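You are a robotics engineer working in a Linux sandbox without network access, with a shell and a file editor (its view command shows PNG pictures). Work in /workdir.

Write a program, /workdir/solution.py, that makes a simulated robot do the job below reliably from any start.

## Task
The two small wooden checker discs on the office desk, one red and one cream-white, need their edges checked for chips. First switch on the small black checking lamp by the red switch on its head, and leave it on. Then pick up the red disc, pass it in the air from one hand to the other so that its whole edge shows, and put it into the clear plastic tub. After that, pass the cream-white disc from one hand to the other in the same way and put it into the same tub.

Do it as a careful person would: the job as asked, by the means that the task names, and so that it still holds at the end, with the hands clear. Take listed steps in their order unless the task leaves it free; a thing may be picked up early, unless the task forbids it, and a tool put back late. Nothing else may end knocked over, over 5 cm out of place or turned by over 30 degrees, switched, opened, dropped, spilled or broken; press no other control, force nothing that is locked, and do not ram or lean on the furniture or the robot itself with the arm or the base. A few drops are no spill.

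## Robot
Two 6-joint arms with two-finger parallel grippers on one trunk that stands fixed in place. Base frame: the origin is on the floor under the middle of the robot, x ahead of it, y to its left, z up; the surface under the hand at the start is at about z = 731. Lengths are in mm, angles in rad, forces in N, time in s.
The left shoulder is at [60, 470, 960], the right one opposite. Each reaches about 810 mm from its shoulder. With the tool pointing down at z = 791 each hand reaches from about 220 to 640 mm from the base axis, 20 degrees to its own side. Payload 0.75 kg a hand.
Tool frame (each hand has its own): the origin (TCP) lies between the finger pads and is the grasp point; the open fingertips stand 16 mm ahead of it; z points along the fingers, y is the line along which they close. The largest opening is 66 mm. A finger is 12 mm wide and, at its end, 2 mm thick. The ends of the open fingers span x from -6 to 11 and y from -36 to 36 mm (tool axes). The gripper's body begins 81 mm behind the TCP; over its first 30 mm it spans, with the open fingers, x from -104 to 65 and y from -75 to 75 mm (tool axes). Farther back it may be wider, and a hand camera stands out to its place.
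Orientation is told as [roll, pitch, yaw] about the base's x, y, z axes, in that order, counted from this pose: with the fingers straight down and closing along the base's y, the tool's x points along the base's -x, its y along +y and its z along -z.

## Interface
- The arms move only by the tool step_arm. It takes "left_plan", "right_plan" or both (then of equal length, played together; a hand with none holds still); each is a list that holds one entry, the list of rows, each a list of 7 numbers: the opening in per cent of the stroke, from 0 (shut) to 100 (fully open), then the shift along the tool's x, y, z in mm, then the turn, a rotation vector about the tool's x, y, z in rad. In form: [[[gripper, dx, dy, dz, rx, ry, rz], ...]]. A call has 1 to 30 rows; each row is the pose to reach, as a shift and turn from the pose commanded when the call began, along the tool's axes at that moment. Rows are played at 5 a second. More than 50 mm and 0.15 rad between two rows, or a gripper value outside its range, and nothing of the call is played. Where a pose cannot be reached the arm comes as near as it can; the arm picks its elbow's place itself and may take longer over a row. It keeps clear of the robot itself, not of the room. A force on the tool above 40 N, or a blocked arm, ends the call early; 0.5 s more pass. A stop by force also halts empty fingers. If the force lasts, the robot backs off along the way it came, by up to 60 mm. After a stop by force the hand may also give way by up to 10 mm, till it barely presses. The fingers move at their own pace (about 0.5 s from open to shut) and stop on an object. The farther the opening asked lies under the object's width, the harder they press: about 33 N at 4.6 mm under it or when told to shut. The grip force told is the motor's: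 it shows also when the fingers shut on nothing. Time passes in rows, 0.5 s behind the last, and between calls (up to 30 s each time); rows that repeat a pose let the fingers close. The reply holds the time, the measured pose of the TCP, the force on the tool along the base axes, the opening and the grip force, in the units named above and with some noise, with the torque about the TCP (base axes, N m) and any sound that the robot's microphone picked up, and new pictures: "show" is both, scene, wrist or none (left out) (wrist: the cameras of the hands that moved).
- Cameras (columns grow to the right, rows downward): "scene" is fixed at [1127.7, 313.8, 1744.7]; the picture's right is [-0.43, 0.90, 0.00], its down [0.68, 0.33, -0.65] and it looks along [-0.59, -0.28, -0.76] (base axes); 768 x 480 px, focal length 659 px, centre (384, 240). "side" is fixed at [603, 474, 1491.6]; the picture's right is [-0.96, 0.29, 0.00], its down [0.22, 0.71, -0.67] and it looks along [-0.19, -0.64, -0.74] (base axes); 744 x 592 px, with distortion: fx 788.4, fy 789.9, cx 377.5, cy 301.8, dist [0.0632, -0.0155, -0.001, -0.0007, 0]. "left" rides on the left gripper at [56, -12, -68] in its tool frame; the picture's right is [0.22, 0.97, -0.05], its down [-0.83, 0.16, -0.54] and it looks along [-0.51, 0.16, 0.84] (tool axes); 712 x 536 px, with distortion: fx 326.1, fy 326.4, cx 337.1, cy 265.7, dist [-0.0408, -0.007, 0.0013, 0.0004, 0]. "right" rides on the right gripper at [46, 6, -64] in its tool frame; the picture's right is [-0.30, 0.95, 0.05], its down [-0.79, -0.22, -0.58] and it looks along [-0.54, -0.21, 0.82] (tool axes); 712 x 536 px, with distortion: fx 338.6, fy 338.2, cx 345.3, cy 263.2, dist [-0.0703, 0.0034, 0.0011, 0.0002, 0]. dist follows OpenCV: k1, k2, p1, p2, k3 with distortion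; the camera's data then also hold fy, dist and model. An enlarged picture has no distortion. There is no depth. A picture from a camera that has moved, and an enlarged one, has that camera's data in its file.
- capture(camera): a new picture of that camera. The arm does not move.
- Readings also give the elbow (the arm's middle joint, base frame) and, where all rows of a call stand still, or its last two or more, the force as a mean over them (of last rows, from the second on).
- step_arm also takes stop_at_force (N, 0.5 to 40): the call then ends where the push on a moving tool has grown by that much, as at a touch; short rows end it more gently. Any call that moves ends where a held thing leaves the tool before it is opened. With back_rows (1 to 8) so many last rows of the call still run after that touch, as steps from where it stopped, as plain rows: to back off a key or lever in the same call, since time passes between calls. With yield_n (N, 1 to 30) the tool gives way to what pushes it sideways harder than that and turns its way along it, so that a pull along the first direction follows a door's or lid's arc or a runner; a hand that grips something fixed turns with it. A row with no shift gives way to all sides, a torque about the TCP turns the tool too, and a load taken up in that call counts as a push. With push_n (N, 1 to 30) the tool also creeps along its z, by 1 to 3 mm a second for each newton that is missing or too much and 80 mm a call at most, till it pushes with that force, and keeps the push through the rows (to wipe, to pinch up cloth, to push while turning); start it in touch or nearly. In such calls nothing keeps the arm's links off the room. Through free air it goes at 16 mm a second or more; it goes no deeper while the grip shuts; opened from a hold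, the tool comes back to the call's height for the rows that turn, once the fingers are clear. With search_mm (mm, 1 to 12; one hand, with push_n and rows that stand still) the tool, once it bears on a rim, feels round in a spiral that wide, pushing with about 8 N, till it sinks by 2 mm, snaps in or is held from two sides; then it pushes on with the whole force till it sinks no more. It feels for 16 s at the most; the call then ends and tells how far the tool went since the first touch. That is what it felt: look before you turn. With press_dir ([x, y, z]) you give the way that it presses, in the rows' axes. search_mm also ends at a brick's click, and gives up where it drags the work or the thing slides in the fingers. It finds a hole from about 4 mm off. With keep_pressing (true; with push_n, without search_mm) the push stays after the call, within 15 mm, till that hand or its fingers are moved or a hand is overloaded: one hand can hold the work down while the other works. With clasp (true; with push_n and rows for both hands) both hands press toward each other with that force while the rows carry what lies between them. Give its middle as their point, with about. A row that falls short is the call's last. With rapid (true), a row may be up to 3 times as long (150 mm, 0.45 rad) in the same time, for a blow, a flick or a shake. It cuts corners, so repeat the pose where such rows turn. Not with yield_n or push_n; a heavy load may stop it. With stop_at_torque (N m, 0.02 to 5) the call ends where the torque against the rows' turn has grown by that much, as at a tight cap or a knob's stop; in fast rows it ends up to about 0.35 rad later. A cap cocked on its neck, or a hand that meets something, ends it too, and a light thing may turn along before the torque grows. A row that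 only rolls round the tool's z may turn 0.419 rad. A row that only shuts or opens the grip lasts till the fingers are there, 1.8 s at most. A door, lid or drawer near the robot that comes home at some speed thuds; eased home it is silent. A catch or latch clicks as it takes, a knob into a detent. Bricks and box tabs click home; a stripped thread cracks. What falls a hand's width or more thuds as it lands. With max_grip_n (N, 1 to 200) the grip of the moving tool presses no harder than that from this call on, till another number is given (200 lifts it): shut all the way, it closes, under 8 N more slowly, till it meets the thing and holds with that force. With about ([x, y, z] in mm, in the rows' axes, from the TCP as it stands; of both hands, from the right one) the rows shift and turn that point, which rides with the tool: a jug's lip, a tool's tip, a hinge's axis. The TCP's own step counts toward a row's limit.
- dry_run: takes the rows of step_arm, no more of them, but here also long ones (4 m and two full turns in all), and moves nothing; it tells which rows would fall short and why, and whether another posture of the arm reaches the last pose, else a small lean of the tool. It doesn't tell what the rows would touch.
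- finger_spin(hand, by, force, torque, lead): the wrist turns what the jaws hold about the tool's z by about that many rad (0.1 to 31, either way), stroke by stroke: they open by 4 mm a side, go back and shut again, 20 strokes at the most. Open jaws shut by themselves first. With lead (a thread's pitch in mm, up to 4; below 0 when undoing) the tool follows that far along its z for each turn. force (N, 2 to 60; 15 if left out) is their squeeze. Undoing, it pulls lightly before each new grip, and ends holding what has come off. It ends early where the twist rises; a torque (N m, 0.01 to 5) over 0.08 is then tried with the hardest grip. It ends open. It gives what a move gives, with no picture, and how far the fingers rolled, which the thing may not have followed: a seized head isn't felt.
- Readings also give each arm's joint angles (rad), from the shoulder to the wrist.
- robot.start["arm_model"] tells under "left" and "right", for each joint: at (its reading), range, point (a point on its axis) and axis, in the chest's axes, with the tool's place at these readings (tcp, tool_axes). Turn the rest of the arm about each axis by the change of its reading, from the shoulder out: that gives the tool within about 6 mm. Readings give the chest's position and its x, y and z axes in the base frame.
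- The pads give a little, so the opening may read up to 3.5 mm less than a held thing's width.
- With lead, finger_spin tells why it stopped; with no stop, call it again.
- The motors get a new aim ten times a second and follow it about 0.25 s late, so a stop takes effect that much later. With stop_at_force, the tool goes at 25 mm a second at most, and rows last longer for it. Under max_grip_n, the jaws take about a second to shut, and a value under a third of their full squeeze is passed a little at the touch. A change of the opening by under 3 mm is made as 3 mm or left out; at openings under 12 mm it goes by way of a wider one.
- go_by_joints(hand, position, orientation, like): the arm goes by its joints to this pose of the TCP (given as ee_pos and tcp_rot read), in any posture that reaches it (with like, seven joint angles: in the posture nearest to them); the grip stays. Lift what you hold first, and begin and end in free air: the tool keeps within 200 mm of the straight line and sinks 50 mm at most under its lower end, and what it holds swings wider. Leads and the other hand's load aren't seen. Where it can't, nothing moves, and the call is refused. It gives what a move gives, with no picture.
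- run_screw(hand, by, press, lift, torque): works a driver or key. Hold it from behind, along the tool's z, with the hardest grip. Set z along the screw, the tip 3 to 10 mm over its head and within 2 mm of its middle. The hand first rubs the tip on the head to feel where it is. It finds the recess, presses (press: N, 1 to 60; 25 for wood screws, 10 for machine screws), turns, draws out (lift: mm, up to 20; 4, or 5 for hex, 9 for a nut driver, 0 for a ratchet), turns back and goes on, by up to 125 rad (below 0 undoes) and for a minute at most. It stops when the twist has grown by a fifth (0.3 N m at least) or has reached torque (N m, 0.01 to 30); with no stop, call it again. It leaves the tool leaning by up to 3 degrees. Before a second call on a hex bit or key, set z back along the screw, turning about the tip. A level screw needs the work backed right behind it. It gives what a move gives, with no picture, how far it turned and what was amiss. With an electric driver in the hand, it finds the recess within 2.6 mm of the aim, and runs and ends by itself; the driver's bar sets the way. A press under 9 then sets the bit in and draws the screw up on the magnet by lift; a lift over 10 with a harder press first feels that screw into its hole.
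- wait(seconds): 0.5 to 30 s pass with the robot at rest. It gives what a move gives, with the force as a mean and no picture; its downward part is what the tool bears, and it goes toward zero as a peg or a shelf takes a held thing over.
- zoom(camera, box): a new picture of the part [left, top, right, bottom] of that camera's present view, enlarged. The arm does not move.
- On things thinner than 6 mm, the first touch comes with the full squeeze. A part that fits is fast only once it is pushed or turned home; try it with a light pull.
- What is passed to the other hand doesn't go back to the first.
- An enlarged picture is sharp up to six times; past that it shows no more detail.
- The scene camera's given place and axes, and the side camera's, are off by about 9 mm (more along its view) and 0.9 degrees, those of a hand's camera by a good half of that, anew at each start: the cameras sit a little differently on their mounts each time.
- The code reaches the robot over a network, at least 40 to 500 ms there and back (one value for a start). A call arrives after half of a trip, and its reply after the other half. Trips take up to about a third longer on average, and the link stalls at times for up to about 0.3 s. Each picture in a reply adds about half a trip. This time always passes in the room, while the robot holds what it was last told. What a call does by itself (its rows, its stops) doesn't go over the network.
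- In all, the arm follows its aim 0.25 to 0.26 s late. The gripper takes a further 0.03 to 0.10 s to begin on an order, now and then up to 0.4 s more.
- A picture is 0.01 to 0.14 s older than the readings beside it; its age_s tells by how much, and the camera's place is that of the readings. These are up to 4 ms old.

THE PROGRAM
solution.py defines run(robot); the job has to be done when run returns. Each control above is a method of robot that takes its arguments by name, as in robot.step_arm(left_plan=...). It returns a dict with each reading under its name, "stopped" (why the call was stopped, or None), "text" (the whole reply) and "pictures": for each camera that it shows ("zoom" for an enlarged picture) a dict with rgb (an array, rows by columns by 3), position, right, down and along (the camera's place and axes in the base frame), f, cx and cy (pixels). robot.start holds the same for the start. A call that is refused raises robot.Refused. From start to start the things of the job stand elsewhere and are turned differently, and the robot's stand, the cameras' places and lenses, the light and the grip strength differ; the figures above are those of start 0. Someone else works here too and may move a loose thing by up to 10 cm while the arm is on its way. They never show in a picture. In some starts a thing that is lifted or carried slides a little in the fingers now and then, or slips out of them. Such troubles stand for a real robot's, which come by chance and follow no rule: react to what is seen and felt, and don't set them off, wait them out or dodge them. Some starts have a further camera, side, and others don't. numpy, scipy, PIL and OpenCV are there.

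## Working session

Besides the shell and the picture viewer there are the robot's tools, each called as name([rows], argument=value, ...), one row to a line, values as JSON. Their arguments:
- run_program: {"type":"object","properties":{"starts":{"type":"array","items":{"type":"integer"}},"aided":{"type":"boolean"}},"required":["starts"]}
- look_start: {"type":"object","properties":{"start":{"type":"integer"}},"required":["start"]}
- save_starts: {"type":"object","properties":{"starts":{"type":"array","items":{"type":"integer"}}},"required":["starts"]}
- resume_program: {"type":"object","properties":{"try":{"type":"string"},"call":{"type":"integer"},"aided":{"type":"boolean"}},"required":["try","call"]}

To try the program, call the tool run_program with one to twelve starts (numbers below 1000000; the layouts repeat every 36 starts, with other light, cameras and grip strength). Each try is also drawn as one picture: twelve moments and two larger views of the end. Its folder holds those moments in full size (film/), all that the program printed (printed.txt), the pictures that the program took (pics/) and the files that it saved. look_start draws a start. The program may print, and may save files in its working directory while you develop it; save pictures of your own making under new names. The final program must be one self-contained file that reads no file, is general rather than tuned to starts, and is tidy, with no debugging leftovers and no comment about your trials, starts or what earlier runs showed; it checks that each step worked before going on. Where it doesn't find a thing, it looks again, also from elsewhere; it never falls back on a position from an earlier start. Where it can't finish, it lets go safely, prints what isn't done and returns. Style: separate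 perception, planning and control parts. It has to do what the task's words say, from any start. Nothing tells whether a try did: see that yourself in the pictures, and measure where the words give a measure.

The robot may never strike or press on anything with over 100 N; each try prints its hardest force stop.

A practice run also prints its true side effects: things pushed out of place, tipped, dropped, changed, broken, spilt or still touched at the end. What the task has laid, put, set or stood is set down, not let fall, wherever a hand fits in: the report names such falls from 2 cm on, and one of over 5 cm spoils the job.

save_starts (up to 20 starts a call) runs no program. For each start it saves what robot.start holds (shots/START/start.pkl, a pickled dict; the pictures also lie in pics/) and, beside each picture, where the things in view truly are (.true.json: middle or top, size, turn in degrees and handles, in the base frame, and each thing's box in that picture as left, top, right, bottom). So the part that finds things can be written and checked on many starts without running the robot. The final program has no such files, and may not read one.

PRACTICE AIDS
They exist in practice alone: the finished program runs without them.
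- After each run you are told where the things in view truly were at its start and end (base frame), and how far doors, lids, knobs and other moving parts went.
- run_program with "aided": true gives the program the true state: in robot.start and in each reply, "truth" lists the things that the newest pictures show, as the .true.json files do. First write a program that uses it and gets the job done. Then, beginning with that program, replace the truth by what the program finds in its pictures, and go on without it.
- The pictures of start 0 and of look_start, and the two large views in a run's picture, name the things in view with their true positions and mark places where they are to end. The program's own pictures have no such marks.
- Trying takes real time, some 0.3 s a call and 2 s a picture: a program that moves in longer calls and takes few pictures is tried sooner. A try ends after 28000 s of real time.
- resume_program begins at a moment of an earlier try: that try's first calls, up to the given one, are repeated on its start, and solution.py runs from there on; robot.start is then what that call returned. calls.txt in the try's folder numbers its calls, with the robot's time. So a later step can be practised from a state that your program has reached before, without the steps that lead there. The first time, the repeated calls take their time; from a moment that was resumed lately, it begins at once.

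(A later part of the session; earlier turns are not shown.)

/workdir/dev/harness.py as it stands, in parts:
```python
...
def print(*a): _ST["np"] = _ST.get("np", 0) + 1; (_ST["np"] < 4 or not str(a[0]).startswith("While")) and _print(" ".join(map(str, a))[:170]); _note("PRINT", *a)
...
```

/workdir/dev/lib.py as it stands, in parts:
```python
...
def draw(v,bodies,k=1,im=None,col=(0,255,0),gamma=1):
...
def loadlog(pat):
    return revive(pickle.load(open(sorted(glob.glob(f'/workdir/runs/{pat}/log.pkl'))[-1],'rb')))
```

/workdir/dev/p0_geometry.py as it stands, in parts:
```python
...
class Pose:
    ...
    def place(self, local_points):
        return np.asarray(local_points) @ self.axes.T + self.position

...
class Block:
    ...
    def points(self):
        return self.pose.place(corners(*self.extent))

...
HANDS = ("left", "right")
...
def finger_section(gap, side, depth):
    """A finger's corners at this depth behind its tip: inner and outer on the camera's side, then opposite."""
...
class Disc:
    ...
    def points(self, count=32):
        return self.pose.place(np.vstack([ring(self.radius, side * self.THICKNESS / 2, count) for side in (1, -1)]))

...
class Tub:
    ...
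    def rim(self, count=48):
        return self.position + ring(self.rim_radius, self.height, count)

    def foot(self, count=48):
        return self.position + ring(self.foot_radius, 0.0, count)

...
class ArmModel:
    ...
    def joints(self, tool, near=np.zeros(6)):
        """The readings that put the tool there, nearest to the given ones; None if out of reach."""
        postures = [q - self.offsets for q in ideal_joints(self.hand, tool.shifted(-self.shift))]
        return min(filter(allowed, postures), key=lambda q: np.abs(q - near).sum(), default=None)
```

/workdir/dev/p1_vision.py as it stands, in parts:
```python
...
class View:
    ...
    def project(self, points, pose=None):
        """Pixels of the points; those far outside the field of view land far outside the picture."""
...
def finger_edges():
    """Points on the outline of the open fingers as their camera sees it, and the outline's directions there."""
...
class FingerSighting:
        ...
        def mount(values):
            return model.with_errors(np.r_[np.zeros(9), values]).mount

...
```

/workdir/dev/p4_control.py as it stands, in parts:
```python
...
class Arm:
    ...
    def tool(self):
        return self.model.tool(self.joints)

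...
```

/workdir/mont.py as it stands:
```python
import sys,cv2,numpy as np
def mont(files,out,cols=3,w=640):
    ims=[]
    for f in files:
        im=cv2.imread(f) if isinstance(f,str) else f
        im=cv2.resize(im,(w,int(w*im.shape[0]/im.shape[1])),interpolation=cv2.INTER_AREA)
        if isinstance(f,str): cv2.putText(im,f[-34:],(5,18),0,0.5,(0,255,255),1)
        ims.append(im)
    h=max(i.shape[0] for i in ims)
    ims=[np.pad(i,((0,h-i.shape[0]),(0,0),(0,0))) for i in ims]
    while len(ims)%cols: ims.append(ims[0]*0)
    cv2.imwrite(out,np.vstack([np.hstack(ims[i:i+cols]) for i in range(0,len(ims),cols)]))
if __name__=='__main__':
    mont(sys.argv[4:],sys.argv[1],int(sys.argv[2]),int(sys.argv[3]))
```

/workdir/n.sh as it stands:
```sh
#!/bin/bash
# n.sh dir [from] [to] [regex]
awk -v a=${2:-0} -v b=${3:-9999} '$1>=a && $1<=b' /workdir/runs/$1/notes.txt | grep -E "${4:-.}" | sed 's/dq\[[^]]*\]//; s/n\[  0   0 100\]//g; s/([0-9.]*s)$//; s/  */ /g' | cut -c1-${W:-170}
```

run_program(starts=[34,29,1001,5302,77003,123404,654305,999906])

```text
start 34: the program ran to its end; ended at 295 s after 118 calls; force stops 0; side effects: none; picture: runs/020_start34/film.png
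truly, at the start (base frame, mm): bill lamp switch middle [635.0, -21.0, 875.0], turned to -25.0 degrees (shut -25.0, open 25.0); checker middle [416.0, -309.0, 733.0], turned 38.0 degrees; clear deli tub middle [670.0, 226.0, 763.0], turned -110.0 degrees; checker middle [379.0, -102.0, 733.0], turned -50.0 degrees
truly, at the end (base frame, mm): bill lamp switch middle [635.0, -21.0, 886.0], turned to 25.0 degrees (shut -25.0, open 25.0); checker middle [689.0, 212.0, 737.0], turned 163.0 degrees; clear deli tub middle [670.0, 225.0, 763.0], turned -110.0 degrees; checker middle [673.0, 236.0, 742.0], turned 45.0 degrees
truly, parts that move: bill lamp switch turns from -25 (shut) to 25 (open) degrees: -25 at the start, -25 to 25 on the way, 25 at the end; top office desk drawer slides from 0 (shut) to 525 (open) mm: 0 at the start, 0 to 0 on the way, 0 at the end; top third spares cabinet drawer slides from 0 (shut) to 125 (open) mm: 0 at the start, 0 to 0 on the way, 0 at the end; second third spares cabinet drawer slides from 0 (shut) to 125 (open) mm: 0 at the start, 0 to 0 on the way, 0 at the end; top second spares cabinet drawer slides from 0 (shut) to 125 (open) mm: 0 at the start, 0 to 0 on the way, 0 at the end; top right spares cabinet drawer slides from 0 (shut) to 125 (open) mm: 0 at the start, 0 to 0 on the way, 0 at the end; second second spares cabinet drawer slides from 0 (shut) to 125 (open) mm: 0 at the start, 0 to 0 on the way, 0 at the end; second right spares cabinet drawer slides from 0 (shut) to 125 (open) mm: 0 at the start, 0 to 0 on the way, 0 at the end
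The lamp is on and both discs are in the tub.
calls 118 clock 294.9

start 29: the program ran to its end; ended at 589 s after 243 calls; force stops 2, the hardest at 40 N; side effects: none; picture: runs/020_start29/film.png
truly, at the start (base frame, mm): bill lamp switch middle [562.0, -137.0, 877.0], turned to -25.0 degrees (shut -25.0, open 25.0); checker middle [398.0, -177.0, 736.0], turned -176.0 degrees; clear deli tub middle [609.0, 78.0, 765.0], turned 61.0 degrees; checker middle [492.0, -48.0, 736.0], turned -60.0 degrees
truly, at the end (base frame, mm): bill lamp switch middle [562.0, -137.0, 889.0], turned to 25.0 degrees (shut -25.0, open 25.0); checker middle [614.0, 78.0, 740.0], turned 6.0 degrees; clear deli tub middle [609.0, 78.0, 765.0], turned 61.0 degrees; checker middle [456.0, -169.0, 736.0], turned -47.0 degrees; top third spares cabinet drawer middle [586.0, -646.0, 979.0], slid to 0.0 (shut 0.0, open 125.0); top right spares cabinet drawer middle [514.0, -710.0, 979.0], slid to 0.0 (shut 0.0, open 125.0); second third spares cabinet drawer middle [586.0, -646.0, 906.0], slid to 0.0 (shut 0.0, open 125.0); second right spares cabinet drawer middle [514.0, -710.0, 906.0], slid to 0.0 (shut 0.0, open 125.0); top second spares cabinet drawer middle [659.0, -582.0, 979.0], slid to 0.0 (shut 0.0, open 125.0)
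truly, parts that move: bill lamp switch turns from -25 (shut) to 25 (open) degrees: -25 at the start, -25 to 25 on the way, 25 at the end; top office desk drawer slides from 0 (shut) to 525 (open) mm: 0 at the start, 0 to 0 on the way, 0 at the end; top left spares cabinet drawer slides from 0 (shut) to 125 (open) mm: 0 at the start, 0 to 0 on the way, 0 at the end; second left spares cabinet drawer slides from 0 (shut) to 125 (open) mm: 0 at the start, 0 to 0 on the way, 0 at the end; top second spares cabinet drawer slides from 0 (shut) to 125 (open) mm: 0 at the start, 0 to 0 on the way, 0 at the end; second second spares cabinet drawer slides from 0 (shut) to 125 (open) mm: 0 at the start, 0 to 0 on the way, 0 at the end; top third spares cabinet drawer slides from 0 (shut) to 125 (open) mm: 0 at the start, 0 to 0 on the way, 0 at the end; top right spares cabinet drawer slides from 0 (shut) to 125 (open) mm: 0 at the start, 0 to 0 on the way, 0 at the end
While passing the white disc over and into the tub: the left hand missed the white disc
While passing the white disc over and into the tub: the left hand missed the white disc
While passing the white disc over and into the tub: the left hand missed the white disc
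Not done: passing the white disc over and into the tub
calls 243 clock 589.3

start 1001: the program ran to its end; ended at 319 s after 123 calls; force stops 1, the hardest at 40 N; side effects: none; picture: runs/020_start1001/film.png
truly, at the start (base frame, mm): bill lamp switch middle [562.0, -137.0, 877.0], turned to -25.0 degrees (shut -25.0, open 25.0); checker middle [398.0, -177.0, 736.0], turned -176.0 degrees; clear deli tub middle [609.0, 78.0, 765.0], turned 61.0 degrees; checker middle [492.0, -48.0, 736.0], turned -60.0 degrees; spare knob middle [560.0, -615.0, 974.0], turned -162.0 degrees; hose fitting middle [704.0, -486.0, 903.0], turned -77.0 degrees; top second spares cabinet drawer middle [659.0, -582.0, 979.0], slid to 0.0 (shut 0.0, open 125.0); top left spares cabinet drawer middle [732.0, -517.0, 979.0], slid to 0.0 (shut 0.0, open 125.0); top third spares cabinet drawer middle [586.0, -646.0, 979.0], slid to 0.0 (shut 0.0, open 125.0); spare knob middle [588.0, -648.0, 974.0], turned -106.0 degrees; second second spares cabinet drawer middle [659.0, -582.0, 906.0], slid to 0.0 (shut 0.0, open 125.0); second left spares cabinet drawer middle [732.0, -517.0, 906.0], slid to 0.0 (shut 0.0, open 125.0); second third spares cabinet drawer middle [586.0, -646.0, 906.0], slid to 0.0 (shut 0.0, open 125.0); hose fitting middle [742.0, -512.0, 903.0], turned -78.0 degrees
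truly, at the end (base frame, mm): bill lamp switch middle [562.0, -137.0, 889.0], turned to 25.0 degrees (shut -25.0, open 25.0); checker middle [624.0, 56.0, 750.0], turned -133.0 degrees; clear deli tub middle [609.0, 78.0, 765.0], turned 61.0 degrees; checker middle [635.0, 85.0, 750.0], turned -111.0 degrees; spare knob middle [560.0, -615.0, 974.0], turned -162.0 degrees; top third spares cabinet drawer middle [586.0, -646.0, 979.0], slid to 0.0 (shut 0.0, open 125.0); top right spares cabinet drawer middle [514.0, -710.0, 979.0], slid to 0.0 (shut 0.0, open 125.0); rubber foot middle [500.0, -695.0, 897.0], turned -108.0 degrees; second third spares cabinet drawer middle [586.0, -646.0, 906.0], slid to 0.0 (shut 0.0, open 125.0); second right spares cabinet drawer middle [514.0, -710.0, 906.0], slid to 0.0 (shut 0.0, open 125.0); top second spares cabinet drawer middle [659.0, -582.0, 979.0], slid to 0.0 (shut 0.0, open 125.0); top office desk drawer middle [355.0, -378.0, 600.0], slid to 0.0 (shut 0.0, open 525.0)
truly, parts that move: bill lamp switch turns from -25 (shut) to 25 (open) degrees: -25 at the start, -25 to 25 on the way, 25 at the end; top second spares cabinet drawer slides from 0 (shut) to 125 (open) mm: 0 at the start, 0 to 0 on the way, 0 at the end; top left spares cabinet drawer slides from 0 (shut) to 125 (open) mm: 0 at the start, 0 to 0 on the way, 0 at the end; top third spares cabinet drawer slides from 0 (shut) to 125 (open) mm: 0 at the start, 0 to 0 on the way, 0 at the end; second second spares cabinet drawer slides from 0 (shut) to 125 (open) mm: 0 at the start, 0 to 0 on the way, 0 at the end; second left spares cabinet drawer slides from 0 (shut) to 125 (open) mm: 0 at the start, 0 to 0 on the way, 0 at the end; second third spares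 cabinet drawer slides from 0 (shut) to 125 (open) mm: 0 at the start, 0 to 0 on the way, 0 at the end; top office desk drawer slides from 0 (shut) to 525 (open) mm: 0 at the start, 0 to 0 on the way, 0 at the end
The lamp is on and both discs are in the tub.
calls 123 clock 319.0

start 5302: the program ran to its end; ended at 337 s after 138 calls; force stops 0; side effects: none; picture: runs/020_start5302/film.png
truly, at the start (base frame, mm): bill lamp switch middle [589.0, -62.0, 873.0], turned to -25.0 degrees (shut -25.0, open 25.0); checker middle [437.0, -260.0, 731.0], turned 50.0 degrees; clear deli tub middle [626.0, 159.0, 761.0], turned 23.0 degrees; checker middle [467.0, -164.0, 731.0], turned -100.0 degrees
truly, at the end (base frame, mm): bill lamp switch middle [589.0, -62.0, 884.0], turned to 25.0 degrees (shut -25.0, open 25.0); checker middle [647.0, 152.0, 748.0], turned 60.0 degrees; clear deli tub middle [626.0, 160.0, 761.0], turned 24.0 degrees; checker middle [633.0, 163.0, 748.0], turned 60.0 degrees; spare knob middle [622.0, -526.0, 969.0], turned -159.0 degrees; top right spares cabinet drawer middle [568.0, -637.0, 974.0], slid to 0.0 (shut 0.0, open 125.0); rubber foot middle [554.0, -622.0, 892.0], turned -105.0 degrees; top third spares cabinet drawer middle [637.0, -569.0, 974.0], slid to 0.0 (shut 0.0, open 125.0); second right spares cabinet drawer middle [568.0, -637.0, 901.0], slid to 0.0 (shut 0.0, open 125.0); second third spares cabinet drawer middle [637.0, -569.0, 901.0], slid to 0.0 (shut 0.0, open 125.0); rubber foot middle [584.0, -653.0, 892.0], turned -167.0 degrees; third right spares cabinet drawer middle [568.0, -637.0, 828.0], slid to 0.0 (shut 0.0, open 125.0)
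truly, parts that move: bill lamp switch turns from -25 (shut) to 25 (open) degrees: -25 at the start, -25 to 25 on the way, 25 at the end; top office desk drawer slides from 0 (shut) to 525 (open) mm: 0 at the start, 0 to 0 on the way, 0 at the end; top third spares cabinet drawer slides from 0 (shut) to 125 (open) mm: 0 at the start, 0 to 0 on the way, 0 at the end; second third spares cabinet drawer slides from 0 (shut) to 125 (open) mm: 0 at the start, 0 to 0 on the way, 0 at the end; top right spares cabinet drawer slides from 0 (shut) to 125 (open) mm: 0 at the start, 0 to 0 on the way, 0 at the end; second second spares cabinet drawer slides from 0 (shut) to 125 (open) mm: 0 at the start, 0 to 0 on the way, 0 at the end; top second spares cabinet drawer slides from 0 (shut) to 125 (open) mm: 0 at the start, 0 to 0 on the way, 0 at the end; third second spares cabinet drawer slides from 0 (shut) to 125 (open) mm: 0 at the start, 0 to 0 on the way, 0 at the end
The lamp is on and both discs are in the tub.
calls 138 clock 337.0

start 77003: the program ran to its end; ended at 302 s after 123 calls; force stops 0; side effects: none; picture: runs/020_start77003/film.png
truly, at the start (base frame, mm): bill lamp switch middle [585.0, -126.0, 881.0], turned to -25.0 degrees (shut -25.0, open 25.0); checker middle [322.0, -200.0, 739.0], turned 110.0 degrees; clear deli tub middle [626.0, 98.0, 768.0], turned -137.0 degrees; checker middle [529.0, -203.0, 739.0], turned 22.0 degrees; spare knob middle [590.0, -592.0, 977.0], turned -153.0 degrees
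truly, at the end (base frame, mm): bill lamp switch middle [585.0, -126.0, 893.0], turned to 25.0 degrees (shut -25.0, open 25.0); checker middle [623.0, 99.0, 743.0], turned 55.0 degrees; clear deli tub middle [619.0, 106.0, 768.0], turned -133.0 degrees; checker middle [641.0, 100.0, 752.0], turned 148.0 degrees; spare knob middle [590.0, -592.0, 977.0], turned -153.0 degrees; top right spares cabinet drawer middle [532.0, -698.0, 982.0], slid to 0.0 (shut 0.0, open 125.0); rubber foot middle [519.0, -683.0, 900.0], turned 72.0 degrees; top third spares cabinet drawer middle [605.0, -635.0, 982.0], slid to 0.0 (shut 0.0, open 125.0); spare knob middle [607.0, -637.0, 977.0], turned -106.0 degrees; second right spares cabinet drawer middle [532.0, -698.0, 909.0], slid to 0.0 (shut 0.0, open 125.0); second third spares cabinet drawer middle [605.0, -635.0, 909.0], slid to 0.0 (shut 0.0, open 125.0)
truly, parts that move: bill lamp switch turns from -25 (shut) to 25 (open) degrees: -25 at the start, -25 to 25 on the way, 25 at the end; top office desk drawer slides from 0 (shut) to 525 (open) mm: 0 at the start, 0 to 0 on the way, 0 at the end; top second spares cabinet drawer slides from 0 (shut) to 125 (open) mm: 0 at the start, 0 to 0 on the way, 0 at the end; top left spares cabinet drawer slides from 0 (shut) to 125 (open) mm: 0 at the start, 0 to 0 on the way, 0 at the end; second second spares cabinet drawer slides from 0 (shut) to 125 (open) mm: 0 at the start, 0 to 0 on the way, 0 at the end; second left spares cabinet drawer slides from 0 (shut) to 125 (open) mm: 0 at the start, 0 to 0 on the way, 0 at the end; top third spares cabinet drawer slides from 0 (shut) to 125 (open) mm: 0 at the start, 0 to 0 on the way, 0 at the end; third second spares cabinet drawer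 slides from 0 (shut) to 125 (open) mm: 0 at the start, 0 to 0 on the way, 0 at the end
The lamp is on and both discs are in the tub.
calls 123 clock 302.1

start 123404: the program ran to its end; ended at 362 s after 156 calls; force stops 3, the hardest at 40 N; side effects: none; picture: runs/020_start123404/film.png
truly, at the start (base frame, mm): bill lamp switch middle [585.0, -110.0, 876.0], turned to -25.0 degrees (shut -25.0, open 25.0); checker middle [312.0, -197.0, 735.0], turned 134.0 degrees; clear deli tub middle [684.0, 176.0, 765.0], turned 134.0 degrees; checker middle [434.0, -66.0, 735.0], turned 155.0 degrees
truly, at the end (base frame, mm): bill lamp switch middle [585.0, -110.0, 888.0], turned to 25.0 degrees (shut -25.0, open 25.0); checker middle [691.0, 156.0, 750.0], turned 174.0 degrees; clear deli tub middle [684.0, 176.0, 765.0], turned 134.0 degrees; checker middle [683.0, 190.0, 750.0], turned 154.0 degrees; spare knob middle [610.0, -578.0, 973.0], turned 170.0 degrees; top right spares cabinet drawer middle [542.0, -684.0, 978.0], slid to 0.0 (shut 0.0, open 125.0); rubber foot middle [528.0, -669.0, 896.0], turned -107.0 degrees; top third spares cabinet drawer middle [614.0, -619.0, 978.0], slid to 0.0 (shut 0.0, open 125.0); spare knob middle [616.0, -621.0, 973.0], turned -105.0 degrees; second right spares cabinet drawer middle [542.0, -684.0, 905.0], slid to 0.0 (shut 0.0, open 125.0); second third spares cabinet drawer middle [614.0, -619.0, 905.0], slid to 0.0 (shut 0.0, open 125.0)
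truly, parts that move: bill lamp switch turns from -25 (shut) to 25 (open) degrees: -25 at the start, -25 to 25 on the way, 25 at the end; top office desk drawer slides from 0 (shut) to 525 (open) mm: 0 at the start, 0 to 0 on the way, 0 at the end; top second spares cabinet drawer slides from 0 (shut) to 125 (open) mm: 0 at the start, 0 to 0 on the way, 0 at the end; top left spares cabinet drawer slides from 0 (shut) to 125 (open) mm: 0 at the start, 0 to 0 on the way, 0 at the end; second second spares cabinet drawer slides from 0 (shut) to 125 (open) mm: 0 at the start, 0 to 0 on the way, 0 at the end; second left spares cabinet drawer slides from 0 (shut) to 125 (open) mm: 0 at the start, 0 to 0 on the way, 0 at the end; top right spares cabinet drawer slides from 0 (shut) to 125 (open) mm: 0 at the start, 0 to 0 on the way, 0 at the end; top third spares cabinet drawer slides from 0 (shut) to 125 (open) mm: 0 at the start, 0 to 0 on the way, 0 at the end
The lamp is on and both discs are in the tub.
calls 156 clock 362.0

start 654305: the program ran to its end; ended at 826 s after 372 calls; force stops 26, the hardest at 40 N; side effects: none; picture: runs/020_start654305/film.png
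truly, at the start (base frame, mm): bill lamp switch middle [602.0, -98.0, 878.0], turned to -25.0 degrees (shut -25.0, open 25.0); checker middle [294.0, -341.0, 737.0], turned 25.0 degrees; clear deli tub middle [744.0, 235.0, 767.0], turned -65.0 degrees; checker middle [490.0, -145.0, 737.0], turned -83.0 degrees
truly, at the end (base frame, mm): bill lamp switch middle [602.0, -98.0, 890.0], turned to 25.0 degrees (shut -25.0, open 25.0); checker middle [399.0, -103.0, 737.0], turned 49.0 degrees; clear deli tub middle [744.0, 235.0, 767.0], turned -65.0 degrees; checker middle [490.0, -145.0, 737.0], turned -83.0 degrees; rubber foot middle [570.0, -659.0, 897.0], turned 75.0 degrees; top right spares cabinet drawer middle [584.0, -673.0, 980.0], slid to 0.0 (shut 0.0, open 125.0)
truly, parts that move: bill lamp switch turns from -25 (shut) to 25 (open) degrees: -25 at the start, -25 to 25 on the way, 25 at the end; top office desk drawer slides from 0 (shut) to 525 (open) mm: 0 at the start, 0 to 0 on the way, 0 at the end; top second spares cabinet drawer slides from 0 (shut) to 125 (open) mm: 0 at the start, 0 to 0 on the way, 0 at the end; top third spares cabinet drawer slides from 0 (shut) to 125 (open) mm: 0 at the start, 0 to 0 on the way, 0 at the end; second second spares cabinet drawer slides from 0 (shut) to 125 (open) mm: 0 at the start, 0 to 0 on the way, 0 at the end; second third spares cabinet drawer slides from 0 (shut) to 125 (open) mm: 0 at the start, 0 to 0 on the way, 0 at the end; top left spares cabinet drawer slides from 0 (shut) to 125 (open) mm: 0 at the start, 0 to 0 on the way, 0 at the end; second left spares cabinet drawer slides from 0 (shut) to 125 (open) mm: 0 at the start, 0 to 0 on the way, 0 at the end
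While passing the red disc over and into the tub: cannot get over the tub
While passing the red disc over and into the tub: cannot get over the tub
While passing the red disc over and into the tub: stopped in row 8 (left hand): the force on the tool passed its limit at 40 N (the readings are from after the stop); the
Not done: passing the red disc over and into the tub; passing the white disc over and into the tub
calls 372 clock 825.6

start 999906: the program ran to its end; ended at 289 s after 122 calls; force stops 0; side effects: none; picture: runs/020_start999906/film.png
truly, at the start (base frame, mm): bill lamp switch middle [603.0, -3.0, 872.0], turned to -25.0 degrees (shut -25.0, open 25.0); checker middle [484.0, -258.0, 731.0], turned 23.0 degrees; clear deli tub middle [680.0, 302.0, 759.0], turned 80.0 degrees; checker middle [369.0, -133.0, 731.0], turned 108.0 degrees
truly, at the end (base frame, mm): bill lamp switch middle [603.0, -3.0, 884.0], turned to 25.0 degrees (shut -25.0, open 25.0); checker middle [700.0, 281.0, 746.0], turned -114.0 degrees; clear deli tub middle [681.0, 302.0, 759.0], turned 80.0 degrees; checker middle [700.0, 320.0, 746.0], turned -49.0 degrees; top right spares cabinet drawer middle [648.0, -577.0, 974.0], slid to 0.0 (shut 0.0, open 125.0); rubber foot middle [633.0, -564.0, 892.0], turned 82.0 degrees; second right spares cabinet drawer middle [648.0, -577.0, 901.0], slid to 0.0 (shut 0.0, open 125.0)
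truly, parts that move: bill lamp switch turns from -25 (shut) to 25 (open) degrees: -25 at the start, -25 to 25 on the way, 25 at the end; top office desk drawer slides from 0 (shut) to 525 (open) mm: 0 at the start, 0 to 0 on the way, 0 at the end; second third spares cabinet drawer slides from 0 (shut) to 125 (open) mm: 0 at the start, 0 to 0 on the way, 0 at the end; top third spares cabinet drawer slides from 0 (shut) to 125 (open) mm: 0 at the start, 0 to 0 on the way, 0 at the end; second second spares cabinet drawer slides from 0 (shut) to 125 (open) mm: 0 at the start, 0 to 0 on the way, 0 at the end; top second spares cabinet drawer slides from 0 (shut) to 125 (open) mm: 0 at the start, 0 to 0 on the way, 0 at the end; top right spares cabinet drawer slides from 0 (shut) to 125 (open) mm: 0 at the start, 0 to 0 on the way, 0 at the end; top left spares cabinet drawer slides from 0 (shut) to 125 (open) mm: 0 at the start, 0 to 0 on the way, 0 at the end
The lamp is on and both discs are in the tub.
calls 122 clock 288.8
```

```bash
cd /workdir && W=150 ./n.sh 020_start29 95 140 | grep -vE '> re|> _' | head -48; grep -E "survey" runs/0{19,20}_start29/notes.txt
```

```text
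 95 240.4 follow left miss 1.6 d[-0.4 0.4 -1.5] tip[588.8 103.7 137.7] F[-16 11 -7]
 96 243.0 follow left miss 1.0 d[-0.3 0.8 0.5] tip[588.1 104.5 135.7] F[-20 14 -1]
 97 244.6 follow left miss 1.9 d[-1. 0.6 1.4] tip[587.5 104.8 140.9] F[-2 1 -7]
 98 247.2 follow left miss 7.1 d[-2.7 2.4 -5.9] tip[585.3 106.5 129.3] F[-6 4 2]
 99 249.1 follow left miss 2.2 d[-0.2 0.1 2.1] tip[588.6 104.3 138.2] F[-3 3 -2]
100 251.9 follow left miss 4.1 d[-2.1 0.5 -3.4] tip[585.5 105. 131.8] F[ 7 -4 5]
101 254.6 follow left miss 6.4 d[1.1 1.1 6.1] tip[588.4 106. 141.3] F[ 5 -2 -6]
102 256.5 follow left miss 1.3 d[-1. 0.5 -0.7] tip[588.6 105.7 143. ] F[-17 11 -6]
103 259.1 follow left miss 2.3 d[-1. -1. -1.7] tip[585.9 104.2 133.5] F[14 -9 5]
104 261.8 follow left miss 6.6 d[ 2.1 -0. 6.1] tip[588.7 105.6 141.3] F[ 20 -15 -2]
105 264.4 follow left miss 6.9 d[-1.7 0.6 -6.4] tip[584.5 106.6 128.8] F[ 15 -10 5]
106 266.3 follow left miss 1.0 d[0.2 0.3 0.9] tip[585.8 106.1 137.7] F[ 17 -10 -3]
107 269.1 follow left miss 1.3 d[-1. 0.1 0.8] tip[584.9 106.5 136. ] F[ 33 -22 2]
108 270.7 follow left miss 4.4 d[ 1.2 -0.7 4. ] tip[587.7 104.6 143.4] F[ 20 -14 3]
109 272.9 follow left miss 4.8 d[-2. 1. -4.1] tip[583.9 107.4 120.7] F[-1 -1 4]
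110 274.7 follow left miss 4.4 d[ 1.2 -0.5 4.1] tip[589.9 103.6 133.8] F[-21 14 -6]
111 276.9 follow left miss 3.9 d[-2.3 0.8 -2.8] tip[583.5 107.2 111.6] F[ 3 -2 4]
112 278.7 follow left miss 0.9 d[ 0.1 0.7 -0.6] tip[587.7 105.1 118.5] F[-17 12 -5]
113 280.7 follow left miss 0.8 d[-0.4 -0.2 0.6] tip[585.4 106.2 104.6] F[-30 22 -3]
114 281.7 #59 fit_held_disc 0.99 red [10.4 -0.6 25.7] r14.7 n[ 1 100 4] 
114 281.7 #60 fit_tub 1.00 tub [606.4 85.8 733. ] s0.982 
115 283.5 follow left miss 1.3 d[-0.5 0.7 -0.9] tip[583.4 105.9 103.8] F[13 -7 -1]
116 287.3 follow left miss 1.6 d[ 0.2 -0.7 1.4] tip[627.2 80. 39.2] F[10 -8 4]
117 289.1 set_opening left 17.0 -> 17.4
118 292.9 follow left miss 2.0 d[-0.4 0.3 1.9] tip[584. 105.2 107.2] F[-2 2 -8]
118 292.9 > trace red
118 292.9 > look_into_tub left
119 297.0 follow left miss 1.8 d[-1.2 0.9 1. ] tip[536.6 190. 186.7] F[ 27 -13 3]
121 300.1 follow left miss 3.1 d[-1.2 -0.3 2.7] tip[494.5 131.8 191.1] F[ 23 -19 3]
122 301.1 #61 fit_tub 0.99 tub [605.9 86.1 733. ] s0.992 
122 301.1 #62 find_disc_in_tub red [610.3 87.1 742. ] r14.7 
122 301.1 #63 find_fallen_discs [1.00 red [612.5 85.5 739.6] r14.7 n[ 14 -15 98]] 
122 301.1 > attempt passing the white disc over and into the tub
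122 301.1 > move_disc white
122 301.1 > pick_up white right
122 301.1 #64 plan_grasp q[ 54 62 54 -34 57 86] 
123 305.2 follow left miss 1.5 d[-0.3 -1.1 -0.9] tip[280.2 362.3 296.1] F[ 8 -7 9]
124 310.1 follow right miss 3.9 d[ 2.1 -0.6 3. ] tip[477.8 -38. 41.2] F[-13 -18 4]
125 311.1 #65 find_discs_like [0.88 white [499.6 -41.2 737.5] r15.9 ] 
125 311.1 #66 plan_grasp q[ 55 63 54 -40 57 91] 
126 314.2 follow right miss 6.2 d[1.6 2.8 5. ] tip[503.4 -39.1 9. ] F[-17 -20 8]
128 316.5 settle right miss 5.9 d[1.9 2.8 4.7] tip[503.7 -39. 8.6] F[ 6 16 10]
129 318.1 follow right miss 2.0 d[ 1. -0. 1.7] tip[502.7 -41.9 10.3] F[ 15 24 -10]
130 320.1 set_opening right 0.0 -> 28.6
131 322.7 follow right miss 1.9 d[-0. -1.3 1.4] tip[494.4 -41.4 68.8] F[13 17 -8]
131 322.7 > pass_over white right
131 322.7 #67 plan_handover [ 22 37 102 -96 -54 50] [ 39 47 78 -85 -44 -25] 
133 331.7 follow right miss 1.4 d[ 0.7 -0.4 0.8] tip[ 450.7 -120. 92.5] F[-12 -3 6]
runs/019_start29/notes.txt:  2   1.9 > survey
runs/019_start29/notes.txt: 24  49.3   survey #8 {'left': 616, 'right': 594} desk 733.0
runs/020_start29/notes.txt:  2   2.5 > survey
runs/020_start29/notes.txt: 24  50.1   survey #8 {'left': 593, 'right': 532} desk 733.0
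```

```bash
cd /workdir && W=150 ./n.sh 020_start654305 55 130 '#|PRINT|!!' | sed 's/the force on the tool.*//' | head -42; grep -E "survey|fit_tub" runs/020_start654305/notes.txt | head -3
```

```text
 55 119.2 #51 find_discs_like [1.00 red [ 294.4 -338.1 737.8] r15.8 ] 
 55 119.2 #52 plan_grasp q[ 9 26 134 44 41 -147] 
 60 128.3 #53 plan_handover [ 19 43 79 43 75 -120] [ 60 49 86 14 -33 -97] 
 64 140.1 #54 fit_held_disc 0.99 red [ 5.4 -0.2 12.7] r15.8 n[-50 -1 -87] 
 67 145.0 #55 fit_held_disc 0.97 red [ 4.9 -0.4 13.7] r15.8 n[-48 0 -88] 
 75 157.4 #56 fit_held_disc 0.98 red [ 3. 0.1 17.1] r15.8 n[ 0 100 1] 
 76 162.7 #57 plan_release [[740.9 235.1 848.1] az-18 tilt37 xz-0.61 yz-0.04, [730. 238.8 794.3] az-18 tilt33 xz-0.54 yz-0.04] 
 79 179.4 #58 fit_held_disc 0.99 red [ 4.1 -0. 18. ] r15.8 n[ 0 100 0] 
 79 179.4 #59 fit_tub 0.00 tub [738.5 237.9 733.3] s1.053 
 80 180.8 !! stopped in row 3 (left hand): 
 83 184.3 !! stopped in row 4 (left hand): 
 87 189.8 !! stopped in row 3 (left hand): 
113 242.8 #61 find_tubs [0.85 tub [738.6 242.1 733.3] s1.048] 
113 242.8 #62 find_tubs [0.78 tub [738.4 241. 733.3] s1.051] 
113 242.8 #63 fit_tub 0.87 tub [738.5 241.5 733.3] s1.046 
113 242.8 #64 plan_release [[734.5 235.6 849.2] az-21 tilt35 xz-0.58 yz-0.06, [728.1 238.2 794.1] az-21 tilt32 xz-0.53 yz-0.05] 
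115 251.9 #65 fit_held_disc 1.00 red [ 4.2 -0.1 17.9] r15.8 n[ 0 100 0] 
115 251.9 #66 fit_tub 0.00 tub [740.5 240. 733.3] s1.035 
119 259.1 #68 find_tubs [0.82 tub [737.7 238.3 733.3] s0.994] 
119 259.1 #69 find_tubs [0.78 tub [738.8 240.7 733.3] s1.052] 
119 259.1 #70 fit_tub 0.87 tub [738.6 241.4 733.3] s1.046 
119 259.1 #71 plan_release [[734. 233.5 849.1] az-22 tilt36 xz-0.58 yz-0.06, [732.5 234.3 793.8] az-22 tilt34 xz-0.56 yz-0.05] 
121 268.1 #72 fit_held_disc 1.00 red [ 4.2 -0.1 17.8] r15.8 n[ 0 100 0] 
121 268.1 #73 fit_tub 0.00 tub [740.2 239.8 733.3] s1.034 
125 275.3 #75 find_tubs [0.79 tub [737.5 237.6 733.3] s0.991] 
125 275.3 #76 find_tubs [0.78 tub [738.5 241. 733.3] s1.052] 
125 275.3 #77 fit_tub 0.87 tub [738.5 241.3 733.3] s1.048 
125 275.3 #78 plan_release [[729.8 238.5 849.4] az-20 tilt33 xz-0.55 yz-0.05, [729.7 238.6 794.3] az-20 tilt33 xz-0.54 yz-0.05] 
127 284.4 #79 fit_held_disc 1.00 red [ 4.3 -0.1 17.7] r15.8 n[ 0 100 0] 
127 284.4 #80 fit_tub 0.00 tub [740.6 239.8 733.3] s1.036 
128 285.8 !! stopped in row 3 (left hand): 
  2   1.7 > survey
 24  44.8   survey #8 {'left': 873, 'right': 870} desk 733.3
 34  75.1   #46 fit_tub 1.00 tub [739.  240.5 733.3] s1.055 (0.0s)
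```

```bash
cd /workdir && W=150 ./n.sh 020_start29 133 165 | grep -vE '> re|> _' | head -24; cat > /tmp/a.py <<'E'
exec(open('dev/lib.py').read())
L=loadlog('020_start654305')
ims=[]
n,c,a,k,r,T=L[59]
v=a[0][0];t=r.thing
ims.append(draw(v,[t.rim(),np.vstack([t.rim(),t.foot()])]))
L=loadlog('020_start29')
v,kn=L[65][2];ims.append(draw(v,[L[65][4][0].thing.points()]))
n,c,a,k,r,T=L[69];print(n,r.score)
for v in a[0]: 
    im=draw(v,[a[1].place(a[2].points())],col=(0,0,255));ims.append(draw(v,[a[1].place(r.thing.points())],im=im))
cv2.imwrite('/tmp/a.png',np.vstack([np.hstack(ims[:2]),np.hstack(ims[2:])]))
E
python3 /tmp/a.py
```

```text
133 331.7 follow right miss 1.4 d[ 0.7 -0.4 0.8] tip[ 450.7 -120. 92.5] F[-12 -3 6]
135 339.5 follow left miss 3.4 d[-1.5 2.1 -2.1] tip[448.5 -47.5 115.3] F[-15 12 7]
137 341.7 #68 fit_held_disc 0.71 white [ 8.7 2.4 19. ] r15.9 n[-61 1 -79] 
138 345.1 follow left miss 1.8 d[-1. 1.4 -0. ] tip[447.4 -90.4 97.4] F[-15 16 6]
138 345.1 settle left miss 1.8 d[-1. 1.4 -0. ] tip[447.4 -90.4 97.4] F[-15 16 6]
140 347.4 #69 fit_held_disc 0.70 white [ 9. 2.6 19.2] r15.9 n[-65 3 -76] 
141 350.4 follow left miss 0.9 d[-0.1 0.8 -0.3] tip[ 448.4 -116.7 86.1] F[-17 18 8]
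141 350.4 settle left miss 0.9 d[-0.1 0.8 -0.3] tip[ 448.4 -116.7 86.1] F[-17 18 8]
143 353.8 set_opening left 0.0 -> 0.0
144 355.8 set_opening left 36.0 -> 36.1
144 355.8 PRINT While passing the white disc over and into the tub: the left hand missed the white disc
145 358.6 follow left miss 1.1 d[0.5 0.6 0.6] tip[449.2 -50.6 110.2] F[ 16 -15 -9]
146 360.6 set_opening left 66.0 -> 66.0
147 362.4 set_opening right 0.0 -> 28.6
147 362.4 > move_disc white
147 362.4 > pass_over white right
147 362.4 #70 plan_handover [ 22 37 102 -96 -54 50] [ 38 49 80 -76 -48 -36] 
149 370.2 follow left miss 2.0 d[-1.4 -0.9 -0.9] tip[279.1 362.5 296. ] F[ 0 -2 -11]
150 371.8 follow right miss 1.4 d[ 0.6 -0.9 -0.6] tip[ 453.2 -121.2 91.2] F[-10 -5 3]
152 379.6 follow left miss 1.9 d[-1.4 0.5 -0.8] tip[448.6 -46.4 110. ] F[-14 12 6]
154 381.7 #71 fit_held_disc 0.50 white [ 7.8 2.8 11.4] r15.9 n[-68 0 -73] 
155 385.3 follow left miss 1.5 d[-1.1 -0.1 0.9] tip[449.5 -92.2 95.3] F[-15 16 7]
155 385.3 settle left miss 1.5 d[-1.1 -0.1 0.9] tip[449.5 -92.2 95.3] F[-15 16 7]
157 387.5 #72 fit_held_disc 0.51 white [ 6.7 2.9 23.4] r15.9 n[-23 4 -97] 
fit_held_disc 0.6991366310190905
```

View /tmp/a.png

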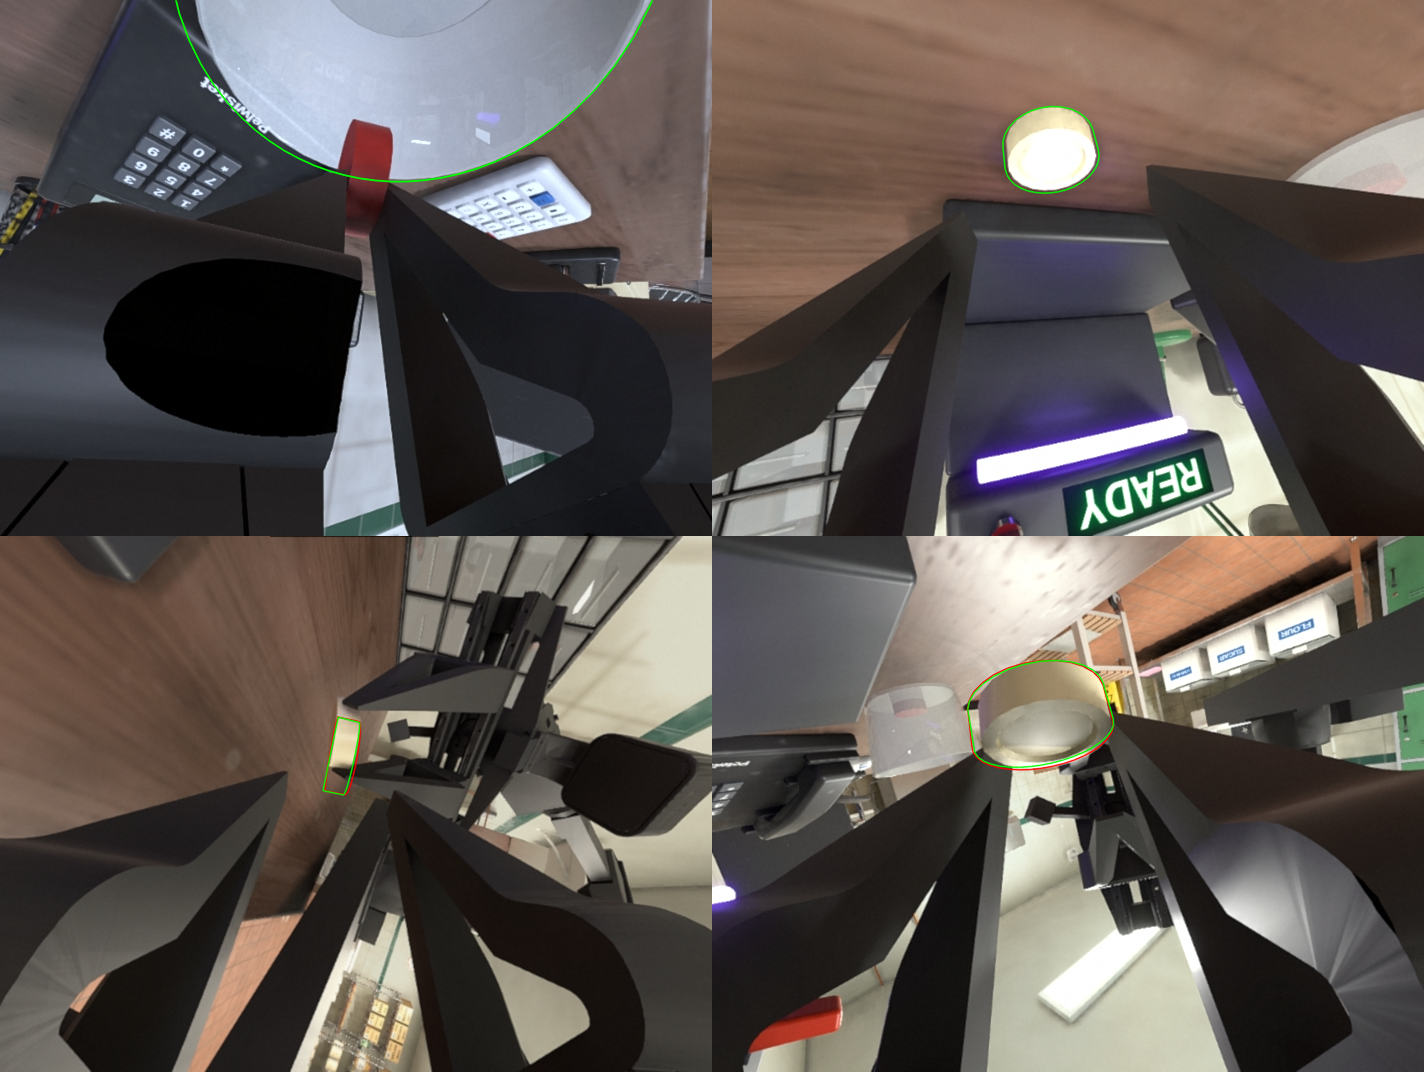

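```bash
cd /workdir && ls runs | grep -E "^00[1-5]" | tr '\n' ' '; cat > dev/c1.py <<'E'
exec(open('dev/lib.py').read())
def allviews(L):
    out={}
    def walk(x):
        if isinstance(x,View):
            if x.hand: out.setdefault((x.hand,tuple(x.joints.round(6))),x)
        elif isinstance(x,list):
            for y in x: walk(y)
    for n,c,a,k,r,T in L: walk(a)
    return list(out.values())
if __name__=='__main__':
  for d in sys.argv[1:]:
    L=loadlog(d)
    views,mid,models=[a for n,c,a,k,r,T in L if n=='survey'][0]
    for h in HANDS:
        e=models[h].errors;print(d,h,np.degrees(e[:6]),e[6:12].round(1),np.degrees(e[12:]), 'mount',models[h].mount.position.round(0))
    if len(sys.argv)==2:
      for v in views: print(v.hand,np.degrees(v.joints).round(0))
E
python3 dev/c1.py 020_start29; python3 dev/c1.py 019_start29 020_start77003 020_start654305 019_start31 019_start30
```

```text
003_start0 004_start10 004_start13 004_start7 005_start0 020_start29 left [ 0.06  1.49 -0.11 -2.79  0.62 -3.91] [ 0.2 -2.8  9.9 -2.5 -2.8  2.7] [-0.03 -0.01 -0.23] mount [ 48. -10. -65.]
020_start29 right [ 0.28 -1.35 -0.22  0.76  1.13 -1.13] [  1.3   0.2  -6.6 -10.7   2.2  17.9] [0.19 0.43 1.19] mount [ 37.  15. -47.]
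right [ 60. -15. 127. -29.  45. -16.]
right [ 63.  25.  69. -21.  88.   1.]
right [ 44.   8. 106.   1.  49.  -2.]
right [27. 25. 71. 21. 88. -4.]
right [ 23. -21. 146.  52.  35. -16.]
left [ 45.   7. 105.  28.  44.  19.]
left [39. 37. 50. 22. 87. -1.]
left [55. 32. 69.  1. 62. -1.]
left [ 72.  37.  49. -22.  88.  -0.]
left [ 67.   2. 120. -46.  30.   0.]
019_start29 left [ 0.2   1.45 -0.1  -2.86  0.68 -3.7 ] [ 0.8 -2.7  8.9 -2.4 -2.8  2.6] [-0.02 -0.04 -0.22] mount [ 48. -10. -65.]
019_start29 right [ 0.45 -1.07 -0.4   0.74  1.31 -0.92] [  1.8  -0.3  -5.8 -10.6   2.3  18.1] [0.22 0.22 1.19] mount [ 37.  15. -47.]
020_start77003 left [ 0.67 -0.38  0.37 -2.37 -0.24  0.95] [  0.4  -2.6  -1.1  -0.5 -10.4 -12.2] [-0.03 -0.17  0.34] mount [ 53. -24. -79.]
020_start77003 right [-0.11  0.19  0.42  0.03 -1.43  3.72] [  1.   -0.6   2.5   1.6 -10.6  -4.3] [-0.13 -0.33 -0.73] mount [ 53.   4. -71.]
020_start654305 left [ 0.67  0.37  0.32 -3.49  1.26 -0.17] [  2.7  -2.6   2.3 -12.3   0.2   2. ] [-0.11 -0.3   0.55] mount [ 40. -17. -65.]
020_start654305 right [-0.2  -0.02  0.2   1.29  0.34 -3.76] [ 3.5 -0.3  2.8  0.4  4.9  3.1] [ 0.17  0.05 -0.33] mount [ 49.  14. -65.]
019_start31 left [-0.8   0.13 -0.13  2.32  1.08  2.75] [ 5.3 -2.6 -1.   2.7  0.2  4.1] [-0.04 -0.11  0.02] mount [ 51. -16. -61.]
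019_start31 right [ 0.64  0.01  0.54 -2.92 -3.11 -0.65] [-7.4 -1.8 -0.1 10.8  4.3 -8.4] [ 0.04 -0.23 -0.11] mount [ 60.  17. -75.]
019_start30 left [-0.52 -0.34 -0.    0.96 -2.68  1.12] [-10.2   2.9  -1.5  -1.8  -1.4   6.9] [-0.09 -0.04  0.22] mount [ 51. -12. -61.]
019_start30 right [-1.06  0.   -0.22  4.54 -0.21  1.79] [ 2.9 -2.1  1.9 -2.   2.3  0.8] [-0.36 -0.3   0.19] mount [ 46.  18. -67.]
```

```bash
cd /workdir && cat > /tmp/a.py <<'E'
__name__='x'
exec(open('dev/c1.py').read())
ims=[]
for d,h in (('020_start29','right'),('020_start77003','left')):
    L=loadlog(d)
    views,mid,models=[a for n,c,a,k,r,T in L if n=='survey'][0]
    V=[v for v in allviews(L) if v.hand==h]
    for v in (V[2],min(V,key=lambda v:v.gap)):
        t=models[h].tool(v.joints)
        im=draw(v,[t.place(np.vstack([finger_section(v.gap,s,dd) for dd in (0,20,42)])) for s in(1,-1)],gamma=.6)
        for p in v.project(t.place(finger_edges()[0])): cv2.circle(im,tuple(p.round().astype(int).tolist()),2,(0,0,255),-1)
        ims.append(im[100:480])
cv2.imwrite('/tmp/a.png',np.vstack([np.hstack(ims[:2]),np.hstack(ims[2:])]))
E
python3 /tmp/a.py
```

```text
(no output)
```

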